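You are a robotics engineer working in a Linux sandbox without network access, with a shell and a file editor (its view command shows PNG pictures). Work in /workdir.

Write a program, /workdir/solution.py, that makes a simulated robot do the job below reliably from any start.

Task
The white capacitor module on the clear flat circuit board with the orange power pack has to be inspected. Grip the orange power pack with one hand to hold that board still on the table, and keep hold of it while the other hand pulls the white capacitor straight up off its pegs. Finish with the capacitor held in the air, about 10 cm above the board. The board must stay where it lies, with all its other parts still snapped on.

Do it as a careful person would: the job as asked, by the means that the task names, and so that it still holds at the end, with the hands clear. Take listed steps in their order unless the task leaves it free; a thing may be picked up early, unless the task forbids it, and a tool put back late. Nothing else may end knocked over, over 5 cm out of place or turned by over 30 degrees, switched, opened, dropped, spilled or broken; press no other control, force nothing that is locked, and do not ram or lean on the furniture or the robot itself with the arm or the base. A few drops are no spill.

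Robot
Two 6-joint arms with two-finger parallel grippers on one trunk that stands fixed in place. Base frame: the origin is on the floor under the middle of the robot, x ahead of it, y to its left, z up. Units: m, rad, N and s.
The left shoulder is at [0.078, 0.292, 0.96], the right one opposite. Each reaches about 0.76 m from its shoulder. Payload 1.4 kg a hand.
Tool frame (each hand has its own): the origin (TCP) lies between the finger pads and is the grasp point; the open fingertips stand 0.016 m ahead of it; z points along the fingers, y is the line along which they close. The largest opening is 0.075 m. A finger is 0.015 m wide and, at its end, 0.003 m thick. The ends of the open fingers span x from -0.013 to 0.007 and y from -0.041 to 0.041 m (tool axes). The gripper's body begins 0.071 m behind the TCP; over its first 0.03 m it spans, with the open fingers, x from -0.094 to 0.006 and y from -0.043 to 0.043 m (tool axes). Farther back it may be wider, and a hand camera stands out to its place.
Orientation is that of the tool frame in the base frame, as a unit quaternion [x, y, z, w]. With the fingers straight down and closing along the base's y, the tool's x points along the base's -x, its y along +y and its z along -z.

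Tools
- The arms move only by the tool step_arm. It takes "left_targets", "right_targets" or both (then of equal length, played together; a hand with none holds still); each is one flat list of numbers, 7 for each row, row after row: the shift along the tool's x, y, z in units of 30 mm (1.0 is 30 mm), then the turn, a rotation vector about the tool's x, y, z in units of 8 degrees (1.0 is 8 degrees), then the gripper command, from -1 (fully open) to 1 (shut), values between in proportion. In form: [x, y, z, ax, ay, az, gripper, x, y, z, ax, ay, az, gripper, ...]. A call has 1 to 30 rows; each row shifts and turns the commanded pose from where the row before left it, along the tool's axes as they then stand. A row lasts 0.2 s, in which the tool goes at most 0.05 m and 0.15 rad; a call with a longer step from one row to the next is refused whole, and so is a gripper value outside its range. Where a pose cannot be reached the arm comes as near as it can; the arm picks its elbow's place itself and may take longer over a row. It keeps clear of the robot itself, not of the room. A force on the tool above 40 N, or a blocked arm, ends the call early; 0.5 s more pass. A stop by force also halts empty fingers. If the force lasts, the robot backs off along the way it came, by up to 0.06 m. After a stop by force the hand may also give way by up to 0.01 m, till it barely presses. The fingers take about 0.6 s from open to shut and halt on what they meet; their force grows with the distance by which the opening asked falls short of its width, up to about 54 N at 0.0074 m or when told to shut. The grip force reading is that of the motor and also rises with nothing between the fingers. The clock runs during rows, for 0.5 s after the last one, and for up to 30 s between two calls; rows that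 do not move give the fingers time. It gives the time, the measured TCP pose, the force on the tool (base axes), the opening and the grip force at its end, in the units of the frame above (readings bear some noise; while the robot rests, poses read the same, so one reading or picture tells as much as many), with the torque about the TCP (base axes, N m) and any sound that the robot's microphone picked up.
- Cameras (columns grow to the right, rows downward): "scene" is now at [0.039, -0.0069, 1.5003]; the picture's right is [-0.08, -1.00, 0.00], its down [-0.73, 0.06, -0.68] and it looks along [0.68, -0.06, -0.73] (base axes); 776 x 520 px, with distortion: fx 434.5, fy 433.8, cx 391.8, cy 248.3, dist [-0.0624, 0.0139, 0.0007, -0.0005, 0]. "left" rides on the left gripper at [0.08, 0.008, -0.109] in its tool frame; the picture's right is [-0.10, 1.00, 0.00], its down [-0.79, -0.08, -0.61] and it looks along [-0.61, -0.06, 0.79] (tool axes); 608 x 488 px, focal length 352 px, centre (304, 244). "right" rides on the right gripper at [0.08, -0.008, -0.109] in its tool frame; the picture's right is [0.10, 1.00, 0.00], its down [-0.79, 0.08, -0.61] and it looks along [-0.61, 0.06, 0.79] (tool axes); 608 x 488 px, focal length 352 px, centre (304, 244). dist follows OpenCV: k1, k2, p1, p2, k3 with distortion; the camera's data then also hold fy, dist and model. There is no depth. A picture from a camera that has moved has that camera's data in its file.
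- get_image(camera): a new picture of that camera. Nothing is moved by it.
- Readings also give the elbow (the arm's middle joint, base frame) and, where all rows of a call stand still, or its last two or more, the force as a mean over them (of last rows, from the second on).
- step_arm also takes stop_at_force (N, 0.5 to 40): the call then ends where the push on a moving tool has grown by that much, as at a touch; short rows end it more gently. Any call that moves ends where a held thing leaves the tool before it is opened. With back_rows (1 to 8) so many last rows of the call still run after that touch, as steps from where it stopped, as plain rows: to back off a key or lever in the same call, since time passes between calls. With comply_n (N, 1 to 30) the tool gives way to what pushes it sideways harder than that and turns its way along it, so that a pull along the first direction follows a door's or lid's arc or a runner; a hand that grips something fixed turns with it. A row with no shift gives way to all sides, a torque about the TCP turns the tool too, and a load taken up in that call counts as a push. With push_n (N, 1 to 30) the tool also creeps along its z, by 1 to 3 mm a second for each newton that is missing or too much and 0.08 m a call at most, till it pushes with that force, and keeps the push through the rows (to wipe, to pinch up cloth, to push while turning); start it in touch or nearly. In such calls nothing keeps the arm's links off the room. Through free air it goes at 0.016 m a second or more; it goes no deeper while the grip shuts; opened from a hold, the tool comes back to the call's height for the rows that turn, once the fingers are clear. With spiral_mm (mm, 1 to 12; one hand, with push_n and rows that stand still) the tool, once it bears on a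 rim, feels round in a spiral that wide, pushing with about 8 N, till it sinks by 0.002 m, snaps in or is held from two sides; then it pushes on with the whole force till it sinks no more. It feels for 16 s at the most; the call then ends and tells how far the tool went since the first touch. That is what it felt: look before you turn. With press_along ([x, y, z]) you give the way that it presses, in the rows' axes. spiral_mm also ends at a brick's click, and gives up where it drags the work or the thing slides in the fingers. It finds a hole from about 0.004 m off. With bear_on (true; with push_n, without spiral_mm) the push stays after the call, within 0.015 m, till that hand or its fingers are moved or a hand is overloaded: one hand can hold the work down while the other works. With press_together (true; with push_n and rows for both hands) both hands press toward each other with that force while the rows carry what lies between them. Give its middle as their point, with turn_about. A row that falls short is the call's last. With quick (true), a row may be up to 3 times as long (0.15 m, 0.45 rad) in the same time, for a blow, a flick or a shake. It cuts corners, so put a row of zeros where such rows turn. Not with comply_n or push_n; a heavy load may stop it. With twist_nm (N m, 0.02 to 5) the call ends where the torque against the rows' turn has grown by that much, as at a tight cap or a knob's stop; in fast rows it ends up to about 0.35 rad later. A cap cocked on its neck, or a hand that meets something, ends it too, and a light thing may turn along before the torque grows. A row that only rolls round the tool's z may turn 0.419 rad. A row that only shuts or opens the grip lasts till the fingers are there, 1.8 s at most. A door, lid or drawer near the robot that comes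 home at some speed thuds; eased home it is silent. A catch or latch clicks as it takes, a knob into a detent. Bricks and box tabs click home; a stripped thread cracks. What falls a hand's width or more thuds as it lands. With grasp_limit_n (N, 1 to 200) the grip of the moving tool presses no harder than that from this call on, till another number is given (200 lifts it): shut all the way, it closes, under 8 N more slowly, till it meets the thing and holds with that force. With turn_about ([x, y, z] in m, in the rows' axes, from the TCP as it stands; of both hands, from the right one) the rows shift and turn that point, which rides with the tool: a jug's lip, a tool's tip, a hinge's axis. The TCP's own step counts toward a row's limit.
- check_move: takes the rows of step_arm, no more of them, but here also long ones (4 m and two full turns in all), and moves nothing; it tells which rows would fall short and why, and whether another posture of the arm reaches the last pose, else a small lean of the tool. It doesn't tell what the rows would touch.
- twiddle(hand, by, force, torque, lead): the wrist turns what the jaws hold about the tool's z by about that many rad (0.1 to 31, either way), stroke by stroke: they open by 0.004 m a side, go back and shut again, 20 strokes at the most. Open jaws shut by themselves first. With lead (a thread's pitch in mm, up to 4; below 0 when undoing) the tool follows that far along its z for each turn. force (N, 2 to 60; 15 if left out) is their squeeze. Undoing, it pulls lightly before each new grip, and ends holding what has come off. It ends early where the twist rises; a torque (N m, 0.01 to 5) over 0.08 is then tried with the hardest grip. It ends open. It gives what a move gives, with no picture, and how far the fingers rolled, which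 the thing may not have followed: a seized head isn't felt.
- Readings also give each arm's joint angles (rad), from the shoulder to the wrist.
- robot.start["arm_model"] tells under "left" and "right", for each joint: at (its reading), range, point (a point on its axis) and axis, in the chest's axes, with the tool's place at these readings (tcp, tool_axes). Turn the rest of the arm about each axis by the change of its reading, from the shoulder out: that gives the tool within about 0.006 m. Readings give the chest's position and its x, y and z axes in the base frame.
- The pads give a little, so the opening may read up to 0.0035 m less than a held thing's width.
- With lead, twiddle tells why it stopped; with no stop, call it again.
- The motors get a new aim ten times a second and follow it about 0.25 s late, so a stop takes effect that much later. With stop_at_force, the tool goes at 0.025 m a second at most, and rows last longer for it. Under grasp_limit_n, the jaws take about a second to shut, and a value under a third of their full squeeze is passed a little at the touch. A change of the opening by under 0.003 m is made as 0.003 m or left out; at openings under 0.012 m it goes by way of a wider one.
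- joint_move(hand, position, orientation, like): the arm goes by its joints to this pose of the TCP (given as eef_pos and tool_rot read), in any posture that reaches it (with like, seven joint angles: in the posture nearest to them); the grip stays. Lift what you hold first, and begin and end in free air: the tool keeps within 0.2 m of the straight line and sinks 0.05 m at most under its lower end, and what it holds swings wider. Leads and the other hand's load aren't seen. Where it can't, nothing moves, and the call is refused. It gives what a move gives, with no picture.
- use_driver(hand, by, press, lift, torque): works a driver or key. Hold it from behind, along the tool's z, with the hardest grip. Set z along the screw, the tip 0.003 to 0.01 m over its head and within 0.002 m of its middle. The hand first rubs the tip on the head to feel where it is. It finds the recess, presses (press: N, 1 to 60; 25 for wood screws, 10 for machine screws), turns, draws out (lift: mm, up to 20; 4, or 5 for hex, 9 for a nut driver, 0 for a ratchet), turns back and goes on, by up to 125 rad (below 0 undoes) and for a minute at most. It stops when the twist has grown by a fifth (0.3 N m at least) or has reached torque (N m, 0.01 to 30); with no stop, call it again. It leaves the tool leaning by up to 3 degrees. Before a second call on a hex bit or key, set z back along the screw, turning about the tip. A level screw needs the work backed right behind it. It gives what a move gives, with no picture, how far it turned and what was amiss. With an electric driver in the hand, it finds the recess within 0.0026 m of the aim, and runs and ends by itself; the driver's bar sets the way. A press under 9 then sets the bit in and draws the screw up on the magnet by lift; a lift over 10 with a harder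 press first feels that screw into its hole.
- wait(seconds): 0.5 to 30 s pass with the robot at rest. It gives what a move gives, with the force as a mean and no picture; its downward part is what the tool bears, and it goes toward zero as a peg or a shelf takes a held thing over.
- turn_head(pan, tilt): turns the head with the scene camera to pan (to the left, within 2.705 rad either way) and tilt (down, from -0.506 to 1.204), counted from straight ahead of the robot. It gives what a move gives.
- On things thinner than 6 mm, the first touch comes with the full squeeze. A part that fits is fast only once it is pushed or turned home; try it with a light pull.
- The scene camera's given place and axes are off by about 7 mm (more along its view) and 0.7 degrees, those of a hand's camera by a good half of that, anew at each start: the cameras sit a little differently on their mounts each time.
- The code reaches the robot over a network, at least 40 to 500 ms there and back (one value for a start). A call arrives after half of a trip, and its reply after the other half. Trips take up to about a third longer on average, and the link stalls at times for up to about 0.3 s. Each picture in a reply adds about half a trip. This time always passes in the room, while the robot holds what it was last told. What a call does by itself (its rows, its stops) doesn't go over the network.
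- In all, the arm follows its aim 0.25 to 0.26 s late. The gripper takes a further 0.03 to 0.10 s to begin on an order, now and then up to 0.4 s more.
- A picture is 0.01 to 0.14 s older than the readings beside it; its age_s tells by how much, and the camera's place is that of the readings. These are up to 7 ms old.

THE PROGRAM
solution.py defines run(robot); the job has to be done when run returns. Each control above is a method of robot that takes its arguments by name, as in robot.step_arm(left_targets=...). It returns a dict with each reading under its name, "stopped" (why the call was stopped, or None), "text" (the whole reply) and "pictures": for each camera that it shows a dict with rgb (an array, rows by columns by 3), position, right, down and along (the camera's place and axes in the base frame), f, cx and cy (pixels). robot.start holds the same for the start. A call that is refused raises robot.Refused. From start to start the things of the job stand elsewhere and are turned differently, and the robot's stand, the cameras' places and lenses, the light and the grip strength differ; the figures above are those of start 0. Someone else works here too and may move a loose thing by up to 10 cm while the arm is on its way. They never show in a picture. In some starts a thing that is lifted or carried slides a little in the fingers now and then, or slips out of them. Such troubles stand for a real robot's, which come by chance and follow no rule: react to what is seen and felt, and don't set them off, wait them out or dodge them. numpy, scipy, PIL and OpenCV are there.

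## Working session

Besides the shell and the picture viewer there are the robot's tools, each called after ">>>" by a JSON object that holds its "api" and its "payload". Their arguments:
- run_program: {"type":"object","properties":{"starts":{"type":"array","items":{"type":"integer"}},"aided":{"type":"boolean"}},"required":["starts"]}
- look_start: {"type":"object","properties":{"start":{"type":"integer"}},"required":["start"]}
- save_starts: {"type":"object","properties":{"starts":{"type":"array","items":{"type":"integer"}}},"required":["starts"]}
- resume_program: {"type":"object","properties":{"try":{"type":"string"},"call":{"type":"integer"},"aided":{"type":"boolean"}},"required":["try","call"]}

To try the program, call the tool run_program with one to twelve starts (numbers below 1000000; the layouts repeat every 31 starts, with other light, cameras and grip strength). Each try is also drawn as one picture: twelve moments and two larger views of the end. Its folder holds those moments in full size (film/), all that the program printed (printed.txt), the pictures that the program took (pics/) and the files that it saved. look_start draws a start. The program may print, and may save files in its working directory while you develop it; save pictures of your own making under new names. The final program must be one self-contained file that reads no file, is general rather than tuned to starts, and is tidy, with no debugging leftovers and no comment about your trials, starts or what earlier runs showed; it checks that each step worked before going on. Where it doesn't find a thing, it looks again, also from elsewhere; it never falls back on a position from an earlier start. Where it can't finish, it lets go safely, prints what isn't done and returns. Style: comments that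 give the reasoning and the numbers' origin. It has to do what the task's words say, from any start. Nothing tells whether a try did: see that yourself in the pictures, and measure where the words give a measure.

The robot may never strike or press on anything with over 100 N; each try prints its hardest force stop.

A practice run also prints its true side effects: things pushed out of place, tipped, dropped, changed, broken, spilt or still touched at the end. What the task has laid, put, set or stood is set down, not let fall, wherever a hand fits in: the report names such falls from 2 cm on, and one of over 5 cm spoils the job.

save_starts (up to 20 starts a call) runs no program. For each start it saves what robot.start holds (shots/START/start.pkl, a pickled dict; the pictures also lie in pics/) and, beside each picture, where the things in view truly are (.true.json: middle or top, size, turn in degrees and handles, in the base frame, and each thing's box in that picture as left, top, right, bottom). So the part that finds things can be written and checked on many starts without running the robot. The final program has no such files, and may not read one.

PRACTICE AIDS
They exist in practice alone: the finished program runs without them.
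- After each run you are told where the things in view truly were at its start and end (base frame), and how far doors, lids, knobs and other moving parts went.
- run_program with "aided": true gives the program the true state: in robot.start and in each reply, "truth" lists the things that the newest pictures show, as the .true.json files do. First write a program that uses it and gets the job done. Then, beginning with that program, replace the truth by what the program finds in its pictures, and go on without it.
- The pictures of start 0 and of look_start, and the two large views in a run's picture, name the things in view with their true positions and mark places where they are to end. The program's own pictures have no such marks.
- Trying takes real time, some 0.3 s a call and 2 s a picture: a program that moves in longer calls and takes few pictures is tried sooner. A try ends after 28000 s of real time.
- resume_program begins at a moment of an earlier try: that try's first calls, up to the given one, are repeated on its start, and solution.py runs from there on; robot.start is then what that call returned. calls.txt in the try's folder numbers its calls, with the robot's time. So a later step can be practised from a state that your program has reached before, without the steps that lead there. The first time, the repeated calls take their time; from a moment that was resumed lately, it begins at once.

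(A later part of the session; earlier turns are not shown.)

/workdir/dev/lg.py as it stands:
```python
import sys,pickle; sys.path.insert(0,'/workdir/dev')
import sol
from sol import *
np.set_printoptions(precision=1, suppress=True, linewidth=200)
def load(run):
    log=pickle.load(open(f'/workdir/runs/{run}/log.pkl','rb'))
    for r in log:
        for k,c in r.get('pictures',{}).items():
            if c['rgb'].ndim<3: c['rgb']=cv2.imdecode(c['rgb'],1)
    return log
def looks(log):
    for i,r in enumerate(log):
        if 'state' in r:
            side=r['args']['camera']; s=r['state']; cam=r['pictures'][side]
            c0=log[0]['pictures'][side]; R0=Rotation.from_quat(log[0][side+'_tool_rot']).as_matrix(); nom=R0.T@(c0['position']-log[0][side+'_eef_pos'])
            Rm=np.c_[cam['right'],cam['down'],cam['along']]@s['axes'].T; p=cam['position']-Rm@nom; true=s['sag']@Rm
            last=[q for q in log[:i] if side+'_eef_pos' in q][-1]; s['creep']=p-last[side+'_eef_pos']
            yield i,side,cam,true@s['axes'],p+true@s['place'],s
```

>>> {"api": "run_program", "payload": {"starts": [31,32,33,34,36,37,38,39], "aided": true}}

```text
start 31: the program ran to its end; ended at 63 s after 37 calls; force stops 0; side effects: none; picture: runs/014_start31/film.png
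truly, at the start (base frame, m): power pack middle [0.508, -0.066, 0.816], turned 20.0 degrees; capacitor module middle [0.506, 0.142, 0.81], turned 20.0 degrees; short link middle [0.556, 0.13, 0.81], turned 20.0 degrees; upper medium link middle [0.552, 0.099, 0.817], turned 20.0 degrees; tapped resistor middle [0.509, 0.054, 0.81], turned 20.0 degrees; short link middle [0.548, 0.068, 0.81], turned 20.0 degrees; circuit board middle [0.54, 0.05, 0.804], turned 20.0 degrees; short link middle [0.523, 0.014, 0.817], turned 20.0 degrees; tapped resistor middle [0.588, 0.082, 0.81], turned 20.0 degrees; lower medium link middle [0.528, 0.001, 0.81], turned 20.0 degrees; jack plug middle [0.491, -0.05, 0.835], turned 20.0 degrees; short link middle [0.602, 0.043, 0.817], turned 20.0 degrees; short link middle [0.524, -0.03, 0.81], turned 20.0 degrees; lead middle [0.488, -0.085, 0.843]; tapped resistor middle [0.59, -0.006, 0.81], turned 20.0 degrees; short link middle [0.595, -0.019, 0.817], turned 20.0 degrees
truly, at the end (base frame, m): power pack middle [0.509, -0.067, 0.816], turned 20.0 degrees; capacitor module middle [0.51, 0.142, 0.914], turned 20.0 degrees; lead middle [0.488, -0.086, 0.843]; jack plug middle [0.491, -0.05, 0.835], turned 20.0 degrees; main switch middle [0.555, -0.079, 0.824], slid to 0.0 (shut 0.0, open 0.006); short link middle [0.525, -0.031, 0.81], turned 20.0 degrees; slide switch module middle [0.558, -0.078, 0.817], turned 20.0 degrees; upper medium link middle [0.553, 0.099, 0.817], turned 20.0 degrees; short link middle [0.556, 0.13, 0.81], turned 20.0 degrees; lower medium link middle [0.529, 0.001, 0.81], turned 20.0 degrees; short link middle [0.524, 0.014, 0.817], turned 20.0 degrees; short link middle [0.549, 0.068, 0.81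], turned 20.0 degrees; tapped resistor middle [0.51, 0.053, 0.81], turned 20.0 degrees; tapped resistor middle [0.588, 0.082, 0.81], turned 20.0 degrees; short link middle [0.596, -0.02, 0.817], turned 20.0 degrees; circuit board middle [0.541, 0.05, 0.804], turned 20.0 degrees
truly, parts that move: main switch slides from 0 (shut) to 6 (open) mm: 0 at the start, 0 to 0 on the way, 0 at the end

start 32: the program ran to its end; ended at 57 s after 34 calls; force stops 0; side effects: none; picture: runs/014_start32/film.png
truly, at the start (base frame, m): power pack middle [0.508, -0.016, 0.816], turned 20.0 degrees; capacitor module middle [0.506, 0.192, 0.81], turned 20.0 degrees; tapped resistor middle [0.509, 0.104, 0.81], turned 20.0 degrees; upper medium link middle [0.552, 0.149, 0.817], turned 20.0 degrees; short link middle [0.556, 0.18, 0.81], turned 20.0 degrees; short link middle [0.548, 0.118, 0.81], turned 20.0 degrees; short link middle [0.523, 0.064, 0.817], turned 20.0 degrees; circuit board middle [0.54, 0.1, 0.804], turned 20.0 degrees; jack plug middle [0.491, 0.0, 0.835], turned 20.0 degrees; lower medium link middle [0.528, 0.051, 0.81], turned 20.0 degrees; tapped resistor middle [0.588, 0.132, 0.81], turned 20.0 degrees; short link middle [0.524, 0.02, 0.81], turned 20.0 degrees; lead middle [0.488, -0.035, 0.843]; short link middle [0.602, 0.093, 0.817], turned 20.0 degrees; tapped resistor middle [0.59, 0.044, 0.81], turned 20.0 degrees; short link middle [0.595, 0.031, 0.817], turned 20.0 degrees
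truly, at the end (base frame, m): power pack middle [0.509, -0.017, 0.816], turned 20.0 degrees; capacitor module middle [0.51, 0.192, 0.913], turned 21.0 degrees; lead middle [0.488, -0.036, 0.843]; jack plug middle [0.491, 0.0, 0.835], turned 20.0 degrees; main switch middle [0.555, -0.029, 0.824], slid to 0.0 (shut 0.0, open 0.006); short link middle [0.525, 0.02, 0.81], turned 20.0 degrees; slide switch module middle [0.557, -0.028, 0.817], turned 20.0 degrees; upper medium link middle [0.552, 0.149, 0.817], turned 20.0 degrees; short link middle [0.556, 0.18, 0.81], turned 20.0 degrees; lower medium link middle [0.528, 0.051, 0.81], turned 20.0 degrees; short link middle [0.524, 0.064, 0.817], turned 20.0 degrees; short link middle [0.549, 0.118, 0.81], turned 20.0 degrees; tapped resistor middle [0.509, 0.104, 0.81], turned 20.0 degrees; tapped resistor middle [0.588, 0.133, 0.81], turned 20.0 degrees; short link middle [0.595, 0.031, 0.817], turned 20.0 degrees; circuit board middle [0.54, 0.1, 0.804], turned 20.0 degrees
truly, parts that move: main switch slides from 0 (shut) to 6 (open) mm: 0 at the start, 0 to 0 on the way, 0 at the end

start 33: the program ran to its end; ended at 56 s after 34 calls; force stops 0; side effects: none; picture: runs/014_start33/film.png
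truly, at the start (base frame, m): power pack middle [0.508, -0.066, 0.816], turned 20.0 degrees; capacitor module middle [0.506, 0.142, 0.81], turned 20.0 degrees; tapped resistor middle [0.509, 0.054, 0.81], turned 20.0 degrees; short link middle [0.556, 0.13, 0.81], turned 20.0 degrees; upper medium link middle [0.552, 0.099, 0.817], turned 20.0 degrees; lead middle [0.488, -0.085, 0.843]; short link middle [0.548, 0.068, 0.81], turned 20.0 degrees; jack plug middle [0.491, -0.05, 0.835], turned 20.0 degrees; circuit board middle [0.54, 0.05, 0.804], turned 20.0 degrees; short link middle [0.523, 0.014, 0.817], turned 20.0 degrees; tapped resistor middle [0.588, 0.082, 0.81], turned 20.0 degrees; lower medium link middle [0.528, 0.001, 0.81], turned 20.0 degrees; short link middle [0.524, -0.03, 0.81], turned 20.0 degrees; short link middle [0.602, 0.043, 0.817], turned 20.0 degrees; main switch middle [0.554, -0.079, 0.824], slid to 0.0 (shut 0.0, open 0.006); slide switch module middle [0.557, -0.078, 0.817], turned 20.0 degrees
truly, at the end (base frame, m): power pack middle [0.509, -0.066, 0.816], turned 20.0 degrees; capacitor module middle [0.507, 0.143, 0.911], turned 21.0 degrees; lead middle [0.488, -0.085, 0.843]; jack plug middle [0.491, -0.05, 0.835], turned 20.0 degrees; main switch middle [0.554, -0.079, 0.824], slid to 0.0 (shut 0.0, open 0.006); short link middle [0.525, -0.03, 0.81], turned 20.0 degrees; slide switch module middle [0.557, -0.078, 0.817], turned 20.0 degrees; upper medium link middle [0.552, 0.099, 0.817], turned 20.0 degrees; short link middle [0.556, 0.13, 0.81], turned 20.0 degrees; lower medium link middle [0.529, 0.001, 0.81], turned 20.0 degrees; short link middle [0.524, 0.014, 0.817], turned 20.0 degrees; short link middle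 [0.549, 0.068, 0.81], turned 20.0 degrees; tapped resistor middle [0.509, 0.054, 0.81], turned 20.0 degrees; tapped resistor middle [0.588, 0.083, 0.81], turned 20.0 degrees; short link middle [0.596, -0.019, 0.817], turned 20.0 degrees; circuit board middle [0.54, 0.05, 0.804], turned 20.0 degrees
truly, parts that move: main switch slides from 0 (shut) to 6 (open) mm: 0 at the start, 0 to 0 on the way, 0 at the end

start 34: the program ran to its end; ended at 68 s after 42 calls; force stops 0; side effects: none; picture: runs/014_start34/film.png
truly, at the start (base frame, m): power pack middle [0.508, -0.066, 0.816], turned 20.0 degrees; capacitor module middle [0.506, 0.142, 0.81], turned 20.0 degrees; tapped resistor middle [0.509, 0.054, 0.81], turned 20.0 degrees; upper medium link middle [0.552, 0.099, 0.817], turned 20.0 degrees; short link middle [0.556, 0.13, 0.81], turned 20.0 degrees; short link middle [0.523, 0.014, 0.817], turned 20.0 degrees; jack plug middle [0.491, -0.05, 0.835], turned 20.0 degrees; short link middle [0.548, 0.068, 0.81], turned 20.0 degrees; circuit board middle [0.54, 0.05, 0.804], turned 20.0 degrees; lower medium link middle [0.528, 0.001, 0.81], turned 20.0 degrees; lead middle [0.488, -0.085, 0.843]; short link middle [0.524, -0.03, 0.81], turned 20.0 degrees; tapped resistor middle [0.588, 0.082, 0.81], turned 20.0 degrees; short link middle [0.602, 0.043, 0.817], turned 20.0 degrees; tapped resistor middle [0.59, -0.006, 0.81], turned 20.0 degrees; short link middle [0.595, -0.019, 0.817], turned 20.0 degrees
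truly, at the end (base frame, m): power pack middle [0.509, -0.067, 0.816], turned 20.0 degrees; capacitor module middle [0.509, 0.142, 0.912], turned 20.0 degrees; lead middle [0.489, -0.086, 0.843]; jack plug middle [0.491, -0.05, 0.835], turned 20.0 degrees; main switch middle [0.555, -0.079, 0.824], slid to 0.0 (shut 0.0, open 0.006); short link middle [0.525, -0.031, 0.81], turned 20.0 degrees; slide switch module middle [0.558, -0.078, 0.817], turned 20.0 degrees; upper medium link middle [0.552, 0.099, 0.817], turned 20.0 degrees; short link middle [0.556, 0.13, 0.81], turned 20.0 degrees; lower medium link middle [0.529, 0.001, 0.81], turned 20.0 degrees; short link middle [0.524, 0.014, 0.817], turned 20.0 degrees; short link middle [0.549, 0.068, 0.81], turned 20.0 degrees; tapped resistor middle [0.509, 0.053, 0.81], turned 20.0 degrees; tapped resistor middle [0.588, 0.082, 0.81], turned 20.0 degrees; circuit board middle [0.54, 0.05, 0.804], turned 20.0 degrees; short link middle [0.596, -0.02, 0.817], turned 20.0 degrees
truly, parts that move: main switch slides from 0 (shut) to 6 (open) mm: 0 at the start, 0 to 0 on the way, 0 at the end

start 36: the program ran to its end; ended at 55 s after 34 calls; force stops 0; side effects: none; picture: runs/014_start36/film.png
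truly, at the start (base frame, m): power pack middle [0.508, -0.016, 0.816], turned 20.0 degrees; capacitor module middle [0.506, 0.192, 0.81], turned 20.0 degrees; tapped resistor middle [0.509, 0.104, 0.81], turned 20.0 degrees; jack plug middle [0.491, 0.0, 0.835], turned 20.0 degrees; short link middle [0.523, 0.064, 0.817], turned 20.0 degrees; lead middle [0.488, -0.035, 0.843]; upper medium link middle [0.552, 0.149, 0.817], turned 20.0 degrees; short link middle [0.548, 0.118, 0.81], turned 20.0 degrees; lower medium link middle [0.528, 0.051, 0.81], turned 20.0 degrees; circuit board middle [0.54, 0.1, 0.804], turned 20.0 degrees; short link middle [0.556, 0.18, 0.81], turned 20.0 degrees; short link middle [0.524, 0.02, 0.81], turned 20.0 degrees; tapped resistor middle [0.588, 0.132, 0.81], turned 20.0 degrees; short link middle [0.602, 0.093, 0.817], turned 20.0 degrees; main switch middle [0.554, -0.029, 0.824], slid to 0.0 (shut 0.0, open 0.006); slide switch module middle [0.557, -0.028, 0.817], turned 20.0 degrees
truly, at the end (base frame, m): power pack middle [0.509, -0.016, 0.816], turned 20.0 degrees; capacitor module middle [0.509, 0.192, 0.911], turned 20.0 degrees; lead middle [0.488, -0.035, 0.843]; jack plug middle [0.491, 0.0, 0.835], turned 20.0 degrees; main switch middle [0.555, -0.029, 0.824], slid to 0.0 (shut 0.0, open 0.006); short link middle [0.525, 0.02, 0.81], turned 20.0 degrees; slide switch module middle [0.557, -0.028, 0.817], turned 20.0 degrees; upper medium link middle [0.552, 0.149, 0.817], turned 20.0 degrees; short link middle [0.556, 0.18, 0.81], turned 20.0 degrees; lower medium link middle [0.528, 0.051, 0.81], turned 20.0 degrees; short link middle [0.524, 0.064, 0.817], turned 20.0 degrees; short link middle [0.549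, 0.118, 0.81], turned 20.0 degrees; tapped resistor middle [0.509, 0.104, 0.81], turned 20.0 degrees; tapped resistor middle [0.588, 0.133, 0.81], turned 20.0 degrees; short link middle [0.596, 0.031, 0.817], turned 20.0 degrees; circuit board middle [0.54, 0.1, 0.804], turned 20.0 degrees
truly, parts that move: main switch slides from 0 (shut) to 6 (open) mm: 0 at the start, 0 to 0 on the way, 0 at the end

start 37: the program ran to its end; ended at 64 s after 33 calls; force stops 0; side effects: none; picture: runs/014_start37/film.png
truly, at the start (base frame, m): power pack middle [0.508, -0.066, 0.816], turned 20.0 degrees; capacitor module middle [0.506, 0.142, 0.81], turned 20.0 degrees; tapped resistor middle [0.509, 0.054, 0.81], turned 20.0 degrees; upper medium link middle [0.552, 0.099, 0.817], turned 20.0 degrees; short link middle [0.556, 0.13, 0.81], turned 20.0 degrees; short link middle [0.523, 0.014, 0.817], turned 20.0 degrees; short link middle [0.548, 0.068, 0.81], turned 20.0 degrees; jack plug middle [0.491, -0.05, 0.835], turned 20.0 degrees; circuit board middle [0.54, 0.05, 0.804], turned 20.0 degrees; lower medium link middle [0.528, 0.001, 0.81], turned 20.0 degrees; lead middle [0.488, -0.085, 0.843]; short link middle [0.524, -0.03, 0.81], turned 20.0 degrees; tapped resistor middle [0.588, 0.082, 0.81], turned 20.0 degrees; short link middle [0.602, 0.043, 0.817], turned 20.0 degrees; tapped resistor middle [0.59, -0.006, 0.81], turned 20.0 degrees; main switch middle [0.554, -0.079, 0.824], slid to 0.0 (shut 0.0, open 0.006)
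truly, at the end (base frame, m): power pack middle [0.51, -0.068, 0.816], turned 20.0 degrees; capacitor module middle [0.509, 0.141, 0.915], turned 20.0 degrees; lead middle [0.489, -0.087, 0.843]; jack plug middle [0.492, -0.052, 0.835], turned 20.0 degrees; main switch middle [0.555, -0.08, 0.824], slid to 0.0 (shut 0.0, open 0.006); short link middle [0.525, -0.032, 0.81], turned 20.0 degrees; slide switch module middle [0.558, -0.079, 0.817], turned 20.0 degrees; upper medium link middle [0.552, 0.098, 0.817], turned 20.0 degrees; short link middle [0.556, 0.129, 0.81], turned 20.0 degrees; lower medium link middle [0.529, -0.001, 0.81], turned 20.0 degrees; short link middle [0.524, 0.012, 0.817], turned 20.0 degrees; short link middle [0.549, 0.066, 0.81], turned 20.0 degrees; tapped resistor middle [0.509, 0.052, 0.81], turned 20.0 degrees; tapped resistor middle [0.588, 0.081, 0.81], turned 20.0 degrees; short link middle [0.596, -0.021, 0.817], turned 20.0 degrees; circuit board middle [0.541, 0.048, 0.804], turned 20.0 degrees
truly, parts that move: main switch slides from 0 (shut) to 6 (open) mm: 0 at the start, 0 to 0 on the way, 0 at the end

start 38: the program ran to its end; ended at 58 s after 38 calls; force stops 0; side effects: none; picture: runs/014_start38/film.png
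truly, at the start (base frame, m): power pack middle [0.558, -0.066, 0.816], turned 20.0 degrees; capacitor module middle [0.556, 0.142, 0.81], turned 20.0 degrees; lead middle [0.538, -0.085, 0.843]; jack plug middle [0.541, -0.05, 0.835], turned 20.0 degrees; tapped resistor middle [0.559, 0.054, 0.81], turned 20.0 degrees; upper medium link middle [0.602, 0.099, 0.817], turned 20.0 degrees; short link middle [0.573, 0.014, 0.817], turned 20.0 degrees; short link middle [0.606, 0.13, 0.81], turned 20.0 degrees; short link middle [0.574, -0.03, 0.81], turned 20.0 degrees; short link middle [0.598, 0.068, 0.81], turned 20.0 degrees; circuit board middle [0.59, 0.05, 0.804], turned 20.0 degrees; lower medium link middle [0.578, 0.001, 0.81], turned 20.0 degrees; main switch middle [0.604, -0.079, 0.824], slid to 0.0 (shut 0.0, open 0.006); slide switch module middle [0.607, -0.078, 0.817], turned 20.0 degrees; tapped resistor middle [0.638, 0.082, 0.81], turned 20.0 degrees; short link middle [0.652, 0.043, 0.817], turned 20.0 degrees
truly, at the end (base frame, m): power pack middle [0.559, -0.067, 0.816], turned 20.0 degrees; capacitor module middle [0.559, 0.143, 0.914], turned 20.0 degrees; lead middle [0.538, -0.085, 0.843]; jack plug middle [0.541, -0.05, 0.835], turned 20.0 degrees; main switch middle [0.604, -0.079, 0.824], slid to 0.0 (shut 0.0, open 0.006); short link middle [0.575, -0.03, 0.81], turned 20.0 degrees; slide switch module middle [0.607, -0.078, 0.817], turned 20.0 degrees; upper medium link middle [0.602, 0.099, 0.817], turned 20.0 degrees; short link middle [0.605, 0.13, 0.81], turned 20.0 degrees; lower medium link middle [0.578, 0.001, 0.81], turned 20.0 degrees; short link middle [0.574, 0.014, 0.817], turned 20.0 degrees; short link middle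 [0.598, 0.068, 0.81], turned 20.0 degrees; tapped resistor middle [0.559, 0.053, 0.81], turned 20.0 degrees; short link middle [0.645, -0.019, 0.817], turned 20.0 degrees; tapped resistor middle [0.638, 0.082, 0.81], turned 20.0 degrees; circuit board middle [0.59, 0.05, 0.804], turned 20.0 degrees
truly, parts that move: main switch slides from 0 (shut) to 6 (open) mm: 0 at the start, 0 to 0 on the way, 0 at the end

start 39: the program ran to its end; ended at 65 s after 33 calls; force stops 0; side effects: none; picture: runs/014_start39/film.png
truly, at the start (base frame, m): power pack middle [0.508, -0.066, 0.816], turned 20.0 degrees; capacitor module middle [0.506, 0.142, 0.81], turned 20.0 degrees; tapped resistor middle [0.509, 0.054, 0.81], turned 20.0 degrees; upper medium link middle [0.552, 0.099, 0.817], turned 20.0 degrees; short link middle [0.523, 0.014, 0.817], turned 20.0 degrees; jack plug middle [0.491, -0.05, 0.835], turned 20.0 degrees; short link middle [0.556, 0.13, 0.81], turned 20.0 degrees; short link middle [0.548, 0.068, 0.81], turned 20.0 degrees; circuit board middle [0.54, 0.05, 0.804], turned 20.0 degrees; lower medium link middle [0.528, 0.001, 0.81], turned 20.0 degrees; lead middle [0.488, -0.085, 0.843]; short link middle [0.524, -0.03, 0.81], turned 20.0 degrees; tapped resistor middle [0.588, 0.082, 0.81], turned 20.0 degrees; short link middle [0.602, 0.043, 0.817], turned 20.0 degrees; tapped resistor middle [0.59, -0.006, 0.81], turned 20.0 degrees; main switch middle [0.554, -0.079, 0.824], slid to 0.0 (shut 0.0, open 0.006)
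truly, at the end (base frame, m): power pack middle [0.509, -0.067, 0.816], turned 20.0 degrees; capacitor module middle [0.51, 0.14, 0.912], turned 20.0 degrees; lead middle [0.489, -0.086, 0.843]; jack plug middle [0.492, -0.05, 0.835], turned 20.0 degrees; main switch middle [0.555, -0.079, 0.824], slid to -0.0 (shut 0.0, open 0.006); short link middle [0.525, -0.031, 0.81], turned 20.0 degrees; slide switch module middle [0.558, -0.078, 0.817], turned 20.0 degrees; upper medium link middle [0.553, 0.099, 0.817], turned 20.0 degrees; short link middle [0.556, 0.13, 0.81], turned 20.0 degrees; lower medium link middle [0.529, 0.001, 0.81], turned 20.0 degrees; short link middle [0.524, 0.014, 0.817], turned 20.0 degrees; short link middle [0.549, 0.068, 0.81], turned 20.0 degrees; tapped resistor middle [0.51, 0.053, 0.81], turned 20.0 degrees; tapped resistor middle [0.588, 0.082, 0.81], turned 20.0 degrees; short link middle [0.596, -0.02, 0.817], turned 20.0 degrees; circuit board middle [0.541, 0.05, 0.804], turned 20.0 degrees
truly, parts that move: main switch slides from 0 (shut) to 6 (open) mm: 0 at the start, 0 to 0 on the way, -0 at the end
```

```bash
cd /workdir; for s in 31 32 33 34 36 37 38 39; do echo "== $s"; grep -v "^       \[" runs/014_start$s/trace.txt | awk '/gap 36|gap 35/{f=1} f' | grep -E " L |!!" | grep -v look | tail -n +2 | cut -c1-100 | head -12; done
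```

```text
== 31
22 L tip [-2.4 99.7 32. ] lag [ 0.7 -1.6  7.5] F [-0.1 -1.5  1.3] gap 36.0 0.1  t 37.6
24 L tip [-2.4 98.4  7.4] lag [ 2.5 -0.4  8.1] F [-0.7  0.1  2.4] gap 36.0 0.0  t 40.4
   !! 25 ['heard: pop']
25 L tip [-3.7 97.6  4.7] lag [ 1.6 -1.6  5.4] F [-4.2  1.7  0.1] gap 21.7 9.2  t 43.9
26 L tip [-3.5 97.7  4.7] lag [ 1.8 -1.4  5.4] F [ 1.7 -0.2  2.3] gap 21.5 16.5  t 45.3
27 L tip [-3.  98.2  4.9] lag [ 2.1 -0.8  5.6] F [0.7 0.3 2.4] gap 21.3 52.1  t 46.8
28 L tip [-2.5 96.3  8.1] lag [-1.  -0.7 -2.4] F [ 0.7 -0.4 -0.5] gap 21.3 51.9  t 48.3
29 L tip [-3.1 97.9 20.4] lag [ -2.    0.5 -10.1] F [ 2.8 -0.5 -2.7] gap 21.3 51.8  t 50.3
31 L tip [ -1.4  96.3 107.4] lag [ 0.4 -0.  -7.5] F [-0.9  0.3 -2.9] gap 21.3 51.2  t 53.5
== 32
19 L tip [-4.9 98.4 30.7] lag [ 0.  -1.6  7.1] F [-0.5  0.6  1.5] gap 36.1 0.1  t 33.1
21 L tip [-2.2 97.9  6.9] lag [ 2.  -0.9  6.7] F [0.5 0.5 1.4] gap 36.1 0.1  t 35.5
   !! 22 ['heard: pop']
22 L tip [-2.4 98.   5.2] lag [ 1.7 -0.9  5. ] F [ 2.2 -0.3  2.3] gap 21.8 9.4  t 38.9
23 L tip [-2.5 97.9  5.2] lag [ 1.7 -1.   5. ] F [ 4.5 -1.9  2.2] gap 21.6 17.0  t 40.3
24 L tip [-2.5 97.9  5.2] lag [ 1.7 -1.   5. ] F [ 2.4 -0.7  1.6] gap 21.0 56.6  t 41.7
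25 L tip [-2.8 97.2  5.9] lag [-1.8  0.2 -4.3] F [-0.4  0.9 -1. ] gap 21.0 55.8  t 43.0
26 L tip [-4.6 98.6 20.1] lag [ -3.7   0.8 -10.1] F [ 1.3 -0.3 -1.4] gap 21.0 56.7  t 45.0
28 L tip [  0.3  96.4 107.4] lag [-0.7  0.6 -8.1] F [-0.6  0.  -1.8] gap 21.0 55.9  t 47.9
== 33
18 L tip [-2.1 96.9 33.6] lag [ 1.9 -1.3  7.2] F [-0.3 -0.9  2.1] gap 36.0 0.1  t 29.9
20 L tip [-3.8 98.3  7.1] lag [ 2.2 -0.9  7.3] F [-1.4 -0.2  1.9] gap 36.0 0.0  t 32.6
   !! 21 ['heard: pop']
21 L tip [-3.7 98.1  6.2] lag [ 2.4 -1.1  6.4] F [-0.5 -0.5  2.7] gap 22.0 9.7  t 36.0
22 L tip [-3.7 98.2  6.2] lag [ 2.4 -1.   6.4] F [ 1.1 -0.2  2.2] gap 21.6 16.7  t 37.5
23 L tip [-3.6 98.3  6.2] lag [ 2.4 -0.9  6.4] F [ 1.  -0.6  2.4] gap 21.2 54.8  t 38.9
24 L tip [-2.3 97.9  8.8] lag [-1.1  1.  -3.8] F [ 8.  -3.7 -1.2] gap 21.2 54.9  t 40.4
25 L tip [-5.  98.9 22.6] lag [ -3.8   1.1 -10. ] F [ 0.3 -0.1 -3. ] gap 21.2 55.1  t 42.4
27 L tip [  0.2  96.8 111. ] lag [ 0.4  1.2 -5.3] F [ 3.  -1.1  0.9] gap 21.2 54.9  t 45.4
28 L tip [ -3.5  98.4 106.4] lag [ 0.6  1.4 -5.1] F [ 7.5 -1.3  1.2] gap 21.2 55.2  t 47.0
== 34
27 L tip [-3.  96.9 32.3] lag [ 2.2 -2.1  7.4] F [-1.2 -0.3  1.5] gap 36.0 0.0  t 42.0
29 L tip [-4.2 98.3  7.4] lag [ 2.  -1.9  7.6] F [-0.7 -0.5  1.2] gap 36.0 0.0  t 44.9
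   !! 30 ['heard: pop']
30 L tip [-5.6 98.4  3.9] lag [ 0.8 -2.3  4.1] F [-4.2  1.4  0.2] gap 21.8 9.1  t 48.4
31 L tip [-5.6 98.4  3.9] lag [ 0.8 -2.3  4.1] F [-6.1  1.8 -0.6] gap 21.5 19.2  t 50.0
32 L tip [-5.6 98.5  3.9] lag [ 0.8 -2.2  4.1] F [-5.5  0.4  0. ] gap 21.2 49.9  t 51.6
33 L tip [-6.5 97.5  4.7] lag [-1.3  1.  -3.3] F [ 1.3 -0.6 -0.9] gap 21.2 50.2  t 52.9
34 L tip [-8.2 98.3 17.2] lag [ -3.    1.  -10.8] F [ 0.   0.2 -1.7] gap 21.2 50.1  t 55.1
36 L tip [ -3.3  97.4 105.1] lag [-0.8  0.9 -9.6] F [ 1.8 -1.  -1.1] gap 21.2 50.2  t 58.4
== 36
19 L tip [-2.7 97.6 31.4] lag [ 2.1 -0.9  6.5] F [-0.2 -0.9  1.6] gap 36.0 0.0  t 31.5
21 L tip [-4.6 98.5  6.4] lag [ 0.7 -0.6  5.9] F [ 0.9 -0.4  2.1] gap 36.0 0.0  t 34.0
   !! 22 ['heard: pop']
22 L tip [-5.6 98.3  4.4] lag [ 0.  -1.1  3.9] F [-3.6  1.6  0.6] gap 22.0 9.3  t 37.4
23 L tip [-5.6 98.3  4.4] lag [ 0.  -1.1  3.9] F [-3.7  0.2  0.5] gap 21.7 18.4  t 38.8
24 L tip [-5.5 98.5  4.3] lag [ 0.  -0.9  3.8] F [-3.4 -0.5 -0.5] gap 21.2 47.3  t 40.2
25 L tip [-6.4 97.8  5.1] lag [-0.6 -0.1 -3. ] F [-0.4  0.  -1.3] gap 21.2 47.8  t 41.2
26 L tip [-8.  99.4 18.6] lag [-2.5  0.9 -9.5] F [ 6.  -2.2 -1.3] gap 21.2 47.4  t 43.2
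28 L tip [ -3.7  97.  103.7] lag [ -1.    0.3 -10.5] F [-0.4  1.2 -3.1] gap 21.2 47.2  t 46.2
== 37
18 L tip [-2.8 97.4 32.2] lag [ 1.9 -0.6  6.8] F [0.5 0.8 1.3] gap 35.9 0.1  t 36.8
20 L tip [-2.8 97.5  7.3] lag [ 2.7 -0.6  6.9] F [0.  0.7 1.6] gap 35.9 0.0  t 39.9
21 L tip [-3.3 98.1  5.3] lag [ 2.1 -0.2  4.9] F [-1.   0.5  1.4] gap 21.9 9.6  t 43.5
22 L tip [-3.4 97.9  5.3] lag [ 2.1 -0.4  4.9] F [ 2.2 -0.7  1.9] gap 21.6 17.1  t 45.1
   !! 23 ['heard: pop']
23 L tip [-3.2 98.1  5.2] lag [ 2.2 -0.2  4.8] F [-1.3  1.7  1. ] gap 21.1 54.8  t 46.8
24 L tip [-2.1 97.9  5.8] lag [-1.2  0.4 -4.2] F [ 0.1  0.4 -0.2] gap 21.1 54.7  t 48.2
25 L tip [-2.7 99.3 19.9] lag [ -2.1   1.5 -10.1] F [-0.3 -0.1 -2.5] gap 21.1 55.1  t 50.6
27 L tip [ -1.5  97.  108.2] lag [-0.5  1.  -6.9] F [-0.5  1.2 -1.6] gap 21.1 54.5  t 54.1
== 38
23 L tip [-1.5 97.9 30.2] lag [ 2.3 -0.9  8.1] F [-1.5 -0.3  1.4] gap 36.1 0.0  t 34.4
25 L tip [-3.3 98.4  7.4] lag [ 2.8 -0.2  8.7] F [ 0.5 -0.3  2.4] gap 36.1 0.1  t 36.7
   !! 26 ['heard: pop']
26 L tip [-3.  96.8  5.9] lag [ 3.5 -1.5  7.2] F [-1.5  0.3  2.2] gap 21.8 8.9  t 40.0
27 L tip [-3.1 97.3  5.8] lag [ 3.3 -1.1  7.1] F [-4.3  1.6  0.2] gap 21.6 18.3  t 41.4
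28 L tip [-3.1 97.3  5.8] lag [ 3.3 -1.1  7.1] F [-1.2  0.9  0.1] gap 21.1 48.9  t 42.8
29 L tip [-1.7 96.5  9.8] lag [-1.8  0.9 -3.2] F [ 1.3 -0.4 -0.4] gap 21.1 48.4  t 44.2
30 L tip [-2.5 97.6 22.4] lag [ -2.8   1.6 -10.5] F [ 0.2  0.2 -1.6] gap 21.1 48.5  t 46.2
32 L tip [ -1.9  97.6 108.5] lag [-1.6  2.1 -8. ] F [-1.6  1.2 -3.6] gap 21.1 48.8  t 49.0
== 39
18 L tip [-2.9 97.9 33.6] lag [2.  0.6 7.4] F [0.5 0.3 2. ] gap 36.0 0.2  t 36.1
20 L tip [-4.  98.1  7.5] lag [1.8 0.7 7.7] F [1.  0.2 1.3] gap 36.0 0.1  t 39.3
   !! 21 ['heard: pop']
21 L tip [-4.6 97.8  5.7] lag [1.4 0.1 5.9] F [-3.4  1.4  1.9] gap 21.8 9.9  t 43.0
22 L tip [-4.4 98.   5.7] lag [1.5 0.4 5.9] F [-0.9  1.3  0.8] gap 21.6 16.9  t 44.8
23 L tip [-4.4 97.9  5.7] lag [1.5 0.3 5.9] F [-1.   0.8  1.8] gap 21.2 56.2  t 46.4
24 L tip [-3.3 97.8  9.4] lag [-0.5  0.  -2.2] F [-0.7  0.8 -2. ] gap 21.2 56.4  t 48.1
25 L tip [-4.9 99.5 22.1] lag [-2.5  0.9 -9.5] F [-1.5  0.7 -2.1] gap 21.2 56.7  t 50.4
27 L tip [ -2.1  96.5 106.8] lag [ 0.   0.5 -8.5] F [-0.4  0.8 -2. ] gap 21.2 56.0  t 54.1
```

```bash
cd /workdir; for s in 31 34 38; do echo "== $s"; grep -v "^       \[" runs/014_start$s/trace.txt | awk '/gap 36|gap 35/{exit} 1' | cut -c1-170; done; grep -h "STOP\|False\|reach" runs/014*/trace.txt | cut -c1-200
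```

```text
== 31
   lean right 20
   lean left 22
2 R tip [-97.9 -87.7 103. ] lag [-0.4  1.2  3.5] F [-7.2 -4.9 -1.8] gap 75.0 0.1  t 8.0
2 L tip [-20.2  99.2  94.8] lag [-1.5  0.8  2.8] F [-5.3  2.7 -1.7] gap 75.0 0.0  t 8.0
   3 R look True [(0, 0.0), (41, 0.87), (41, 0.87), (41, 0.87)] cal False tip [-74.3 -88.1 115. ] o [543.1  51.6 798.9] yaw 17.5 sag [-1.2  0.4 -0. ]
   4 L look True [(0, 0.0), (22, 0.85), (0, 0.0), (17, 0.65)] cal True tip [  2.1 105.1 106.5] o [544.8  51.1 799.7] yaw 21.9 sag [ 4.5  0.5 -0. ]
   lean right 14
   lean left 16
5 R tip [-96.4 -89.2 100.8] lag [1.4 0.4 1.3] F [-0.6 -1.1 -0.9] gap 75.0 0.1  t 12.2
5 L tip [-18.6  95.8  96. ] lag [ 1.  -1.9  4. ] F [-1.1  0.3  0.6] gap 75.0 0.1  t 12.2
   6 R look True [(35, 0.74)] cal True tip [-98.2 -86.4  99.7] o [545.1  49.5 800.1] yaw 17.5 sag [-1.3  0.6 -0. ]
   7 L look True [(34, 0.87)] cal True tip [-18.   94.3  95. ] o [545.1  53.3 801.1] yaw 22.8 sag [ 3.8  0.5 -0. ]
   lean right 14
   lean left 16
8 R tip [-83.  -88.1  59.3] lag [-0.3  1.   4.3] F [-1.6 -0.1  1.2] gap 75.0 0.2  t 15.4
   9 R look True [(30, 0.64)] cal True tip [-83.8 -86.9  59.3] o [546.4  48.5 800.1] yaw 17.2 sag [-1.2  0.8 -0. ]
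10 R tip [-83.2 -87.   55.1] lag [0.  1.2 0.2] F [-2.  -0.6 -0.2] gap 64.0 0.2  t 17.4
11 R tip [-82.6 -87.6  34. ] lag [-0.1  2.6  4.2] F [-0.3 -0.7  2.3] gap 64.0 0.1  t 19.5
   12 R look True [(22, 0.48), (22, 0.48), (22, 0.48), (23, 0.5)] cal True tip [-83.3 -87.7  34.3] o [546.8  48.6 800.2] yaw 17.2 sag [-1.3  0.8 -0. ]
13 R tip [-82.3 -89.1  17.8] lag [0.3 2.4 7.9] F [0.3 0.4 2.2] gap 64.0 0.1  t 23.1
14 R tip [-83.1 -89.3  13.5] lag [0.3 2.  6.9] F [-7.  -3.8  0.8] gap 64.0 0.0  t 24.4
15 R tip [-82.6 -89.6  13.8] lag [0.9 1.8 7.2] F [-0.4  1.1  2.5] gap 53.2 5.7  t 27.7
16 R tip [-82.6 -89.6  13.8] lag [0.9 1.8 7.2] F [2.2 1.7 2.2] gap 52.7 14.1  t 29.1
17 R tip [-82.5 -89.4  13.3] lag [ 0.9  2.  16.7] F [7.2 4.5 7.3] gap 52.7 13.8  t 31.0
   18 L look True [(35, 0.9)] cal True tip [-18.2  95.   94.8] o [545.3  53.2 800.7] yaw 22.7 sag [ 3.9  0.6 -0. ]
19 L tip [-5.4 94.5 62.2] lag [-0.1 -3.7  7.2] F [-0.3  0.1  1.7] gap 75.0 0.0  t 33.4
   20 L look True [(24, 0.83)] cal True tip [-6.2 94.9 62.3] o [546.1  53.5 800.7] yaw 22.5 sag [ 4.   0.6 -0. ]
== 34
   lean right 18
   lean left 20
2 R tip [-98.1 -89.7 102.4] lag [ 0.1 -0.8  2.9] F [-5.6 -4.3 -2. ] gap 75.0 0.0  t 8.2
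2 L tip [-21.2  97.3  94. ] lag [-1.8 -1.3  2. ] F [-5.5  3.2 -2.1] gap 75.0 0.1  t 8.2
   3 R look True [(37, 0.79)] cal False tip [-96.4 -85.7 114.9] o [536.3  52.8 799.7] yaw 18.4 sag [-2.6  1.7 -0. ]
   4 L look True [(35, 0.92)] cal True tip [-24.9 110.4 104.7] o [541.9  50.  801.5] yaw 20.7 sag [ 1.7  1.1 -0. ]
   lean right 14
   lean left 16
5 R tip [-98.3 -88.  104.2] lag [-0.8  0.9  4.7] F [-3.6 -1.5 -0.6] gap 75.0 0.0  t 10.8
5 L tip [-19.5  97.7  94.9] lag [-0.6 -0.5  2.9] F [-6.2  1.9 -0.5] gap 75.0 0.0  t 10.8
   6 R look True [(33, 0.7)] cal False tip [-99.1 -85.3 104.5] o [538.1  50.6 799.5] yaw 18.0 sag [-2.7  1.7 -0. ]
   7 L look True [(36, 0.92)] cal True tip [-19.3  97.8  94.8] o [541.8  49.9 801.9] yaw 20.8 sag [ 1.6  1.2 -0. ]
   lean right 14
   lean left 16
8 R tip [-98.  -87.6 103. ] lag [-0.5  1.4  3.5] F [1.9 0.8 2.1] gap 75.0 0.2  t 13.4
8 L tip [-19.1  97.8  94.6] lag [-0.2 -0.3  2.6] F [-5.5  1.8 -1.5] gap 75.0 0.1  t 13.4
   9 R look True [(34, 0.72)] cal False tip [-98.4 -87.2 102.8] o [538.2  50.7 799.7] yaw 18.0 sag [-2.6  1.8 -0. ]
   10 L look True [(35, 0.9)] cal True tip [-19.4  97.9  94.9] o [542.   49.7 801.9] yaw 20.8 sag [ 1.7  1.1 -0. ]
   lean right 14
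   lean left 16
11 R tip [-98.1 -87.8 102.7] lag [-0.6  1.1  3.2] F [1.2 0.7 0.7] gap 75.0 0.1  t 16.1
11 L tip [-19.6  97.5  94.6] lag [-0.5 -0.7  2.6] F [-4.   1.4 -0.9] gap 75.0 0.0  t 16.1
   12 R look True [(33, 0.7)] cal True tip [-103.1  -85.9  101.9] o [543.   50.8 800.5] yaw 18.0 sag [-2.7  1.7 -0. ]
   13 L look True [(36, 0.92)] cal True tip [-19.4  97.8  94.9] o [541.5  49.3 801.7] yaw 20.8 sag [ 1.6  1.2 -0. ]
   lean right 14
   lean left 16
14 R tip [-86.4 -88.6  57. ] lag [-3.4 -0.5  2. ] F [-5.1 -3.4 -0.4] gap 75.0 0.1  t 19.6
   15 R look True [(26, 0.55)] cal True tip [-87.1 -88.5  56.8] o [542.9  51.4 800.9] yaw 18.0 sag [-2.7  2.  -0. ]
16 R tip [-86.  -88.7  56.7] lag [-3.   0.   2.1] F [-5.  -1.9  0.1] gap 64.0 0.1  t 21.7
17 R tip [-78.8 -88.1  34.8] lag [0.5 2.1 6.9] F [-0.3  0.7  1.3] gap 64.0 0.1  t 23.9
   18 R look True [(22, 0.48), (23, 0.5), (23, 0.5), (23, 0.5)] cal True tip [-79.8 -87.8  34.9] o [543.3  51.8 801.2] yaw 18.0 sag [-2.7  2.  -0. ]
19 R tip [-82.5 -89.7  14. ] lag [0.6 1.9 6.8] F [0.3 1.1 1.1] gap 64.0 0.0  t 27.9
20 R tip [-82.8 -90.   12.8] lag [0.4 1.5 5.6] F [0.  0.9 2.7] gap 53.3 5.1  t 31.3
21 R tip [-82.8 -90.6  12.7] lag [0.6 0.9 5.5] F [-3.6 -1.8  0.7] gap 52.9 13.2  t 32.8
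22 R tip [-82.7 -90.4  12.2] lag [ 0.7  1.1 15. ] F [0.7 2.8 6.2] gap 52.9 13.2  t 34.8
   23 L look True [(35, 0.9)] cal True tip [-19.1  97.6  95.1] o [541.7  49.4 801.6] yaw 20.8 sag [ 1.7  1.1 -0. ]
24 L tip [-3.  95.9 62.3] lag [ 1.4 -1.7  7.3] F [-0.3 -0.3  0.8] gap 75.0 0.0  t 37.5
   25 L look True [(26, 0.87)] cal True tip [-4.2 95.4 62.4] o [542.2  50.3 801.7] yaw 20.7 sag [ 1.9  1.1 -0. ]
== 38
   lean right 20
   lean left 24
2 R tip [-96.8 -87.5 105.6] lag [0.4 1.7 6.1] F [-7.1 -3.3 -1.9] gap 75.0 0.2  t 7.1
2 L tip [-22.2  97.5  96.1] lag [-2.8 -1.4  4.1] F [-6.5  2.3 -0.8] gap 75.0 0.1  t 7.1
   3 R look True [(0, 0.0), (37, 0.79), (37, 0.79), (37, 0.79)] cal False tip [-101.4  -99.1   88.2] o [591.   59.4 808. ] yaw 19.9 sag [-2.6  2.2 -0. ]
   4 L look True [(31, 0.86)] cal True tip [-24.8  97.3  86. ] o [593.8  50.2 800.6] yaw 20.7 sag [0.7 1.7 0. ]
   lean right 20
   lean left 24
5 R tip [-98.8 -91.4  88.7] lag [  0.4  -2.3 -10.8] F [-1.6 -0.4 -2.1] gap 75.0 0.0  t 10.1
5 L tip [-21.1  97.5  85.4] lag [-1.5 -1.3 -6.6] F [ 5.3 -2.3  0.8] gap 75.0 0.0  t 10.1
   6 R look True [(38, 0.81)] cal True tip [-95.4 -90.1  91.4] o [587.2  57.  805.4] yaw 20.1 sag [-2.7  2.4 -0. ]
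   7 L look True [(28, 0.85)] cal True tip [-21.4  97.2  84.3] o [594.   50.3 801.2] yaw 20.5 sag [0.9 1.8 0. ]
   lean right 16
   lean left 24
8 R tip [-81.1 -89.   60.9] lag [1.5 0.5 5.9] F [-7.7 -2.9 -1.2] gap 75.0 0.0  t 12.9
   9 R look True [(34, 0.72)] cal True tip [-83.3 -86.2  61.6] o [590.2  54.7 804.5] yaw 19.8 sag [-2.7  2.3 -0. ]
10 R tip [-84.1 -86.2  58.1] lag [0.2 0.1 2.2] F [1.9 2.2 1.3] gap 64.0 0.2  t 14.7
11 R tip [-83.  -88.1  28.9] lag [-0.   1.   1.1] F [-5.2 -1.3 -0.1] gap 64.0 0.0  t 16.7
   12 R look True [(23, 0.5), (23, 0.5), (24, 0.52), (23, 0.5)] cal True tip [-83.6 -87.8  29.1] o [590.5  54.2 804.5] yaw 19.9 sag [-2.8  2.3 -0. ]
13 R tip [-83.  -87.8  14.2] lag [-0.6  1.8  1. ] F [4.2 2.  0.5] gap 64.0 0.0  t 20.3
14 R tip [-82.2 -88.2  12.9] lag [-0.1  2.9 -0.5] F [8.6 5.8 1.3] gap 64.0 0.2  t 21.2
15 R tip [-82.5 -88.2  13.1] lag [-0.1  3.3 -1.4] F [5.9 4.4 1.9] gap 63.8 0.1  t 22.2
16 R tip [-82.9 -89.4  13.3] lag [-0.1  2.1 -1.2] F [-0.8 -0.9 -0.6] gap 53.2 6.7  t 25.2
17 R tip [-82.9 -89.3  13.3] lag [-0.1  2.2 -1.2] F [-0.4  0.4  0. ] gap 52.8 12.9  t 26.6
18 R tip [-82.6 -89.5  12.8] lag [0.2 2.1 8.3] F [7.4 4.1 5. ] gap 52.8 13.3  t 28.4
   19 L look True [(29, 0.88)] cal True tip [-21.2  97.5  85.2] o [594.1  50.5 801.7] yaw 20.5 sag [0.9 1.8 0. ]
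20 L tip [-4.4 96.2 63. ] lag [ 0.1 -1.8  8. ] F [-1.5 -0.3  0.9] gap 75.0 0.1  t 30.4
   21 L look True [(21, 0.81)] cal True tip [-4.3 96.2 63.9] o [594.   50.6 800.8] yaw 20.5 sag [1.  1.7 0. ]
   3 R look True [(0, 0.0), (41, 0.87), (41, 0.87), (41, 0.87)] cal False tip [-74.3 -88.1 115. ] o [543.1  51.6 798.9] yaw 17.5 sag [-1.2  0.4 -0. ]
   3 R look True [(37, 0.79)] cal False tip [-96.4 -85.7 114.9] o [536.3  52.8 799.7] yaw 18.4 sag [-2.6  1.7 -0. ]
   6 R look True [(33, 0.7)] cal False tip [-99.1 -85.3 104.5] o [538.1  50.6 799.5] yaw 18.0 sag [-2.7  1.7 -0. ]
   9 R look True [(34, 0.72)] cal False tip [-98.4 -87.2 102.8] o [538.2  50.7 799.7] yaw 18.0 sag [-2.6  1.8 -0. ]
   3 R look True [(0, 0.0), (37, 0.79), (37, 0.79), (37, 0.79)] cal False tip [-101.4  -99.1   88.2] o [591.   59.4 808. ] yaw 19.9 sag [-2.6  2.2 -0. ]
```

```bash
cd /workdir/dev; cat > t6.py <<'E'
from lg import *
rows=[]
for run in ('014_start34','014_start31','014_start38'):
    log=load(run); b=log[0]['pictures']['right']['rgb'].mean(2); ims=[log[0]['pictures']['right']['rgb']]
    for i,side,cam,axes,pos,s in looks(log):
        if side=='right' and len(ims)<3: ims.append(cam['rgb']); b=np.maximum(b,cam['rgb'].mean(2))
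    ims.append(np.dstack([b]*3).astype(np.uint8))
    rows.append(np.hstack([cv2.resize(im[140:300,150:450],None,fx=1.5,fy=1.5,interpolation=cv2.INTER_CUBIC) for im in ims]))
cv2.imwrite('/workdir/m.png',np.vstack(rows)[...,::-1])
E
python3 t6.py
```

```text
(no output)
```

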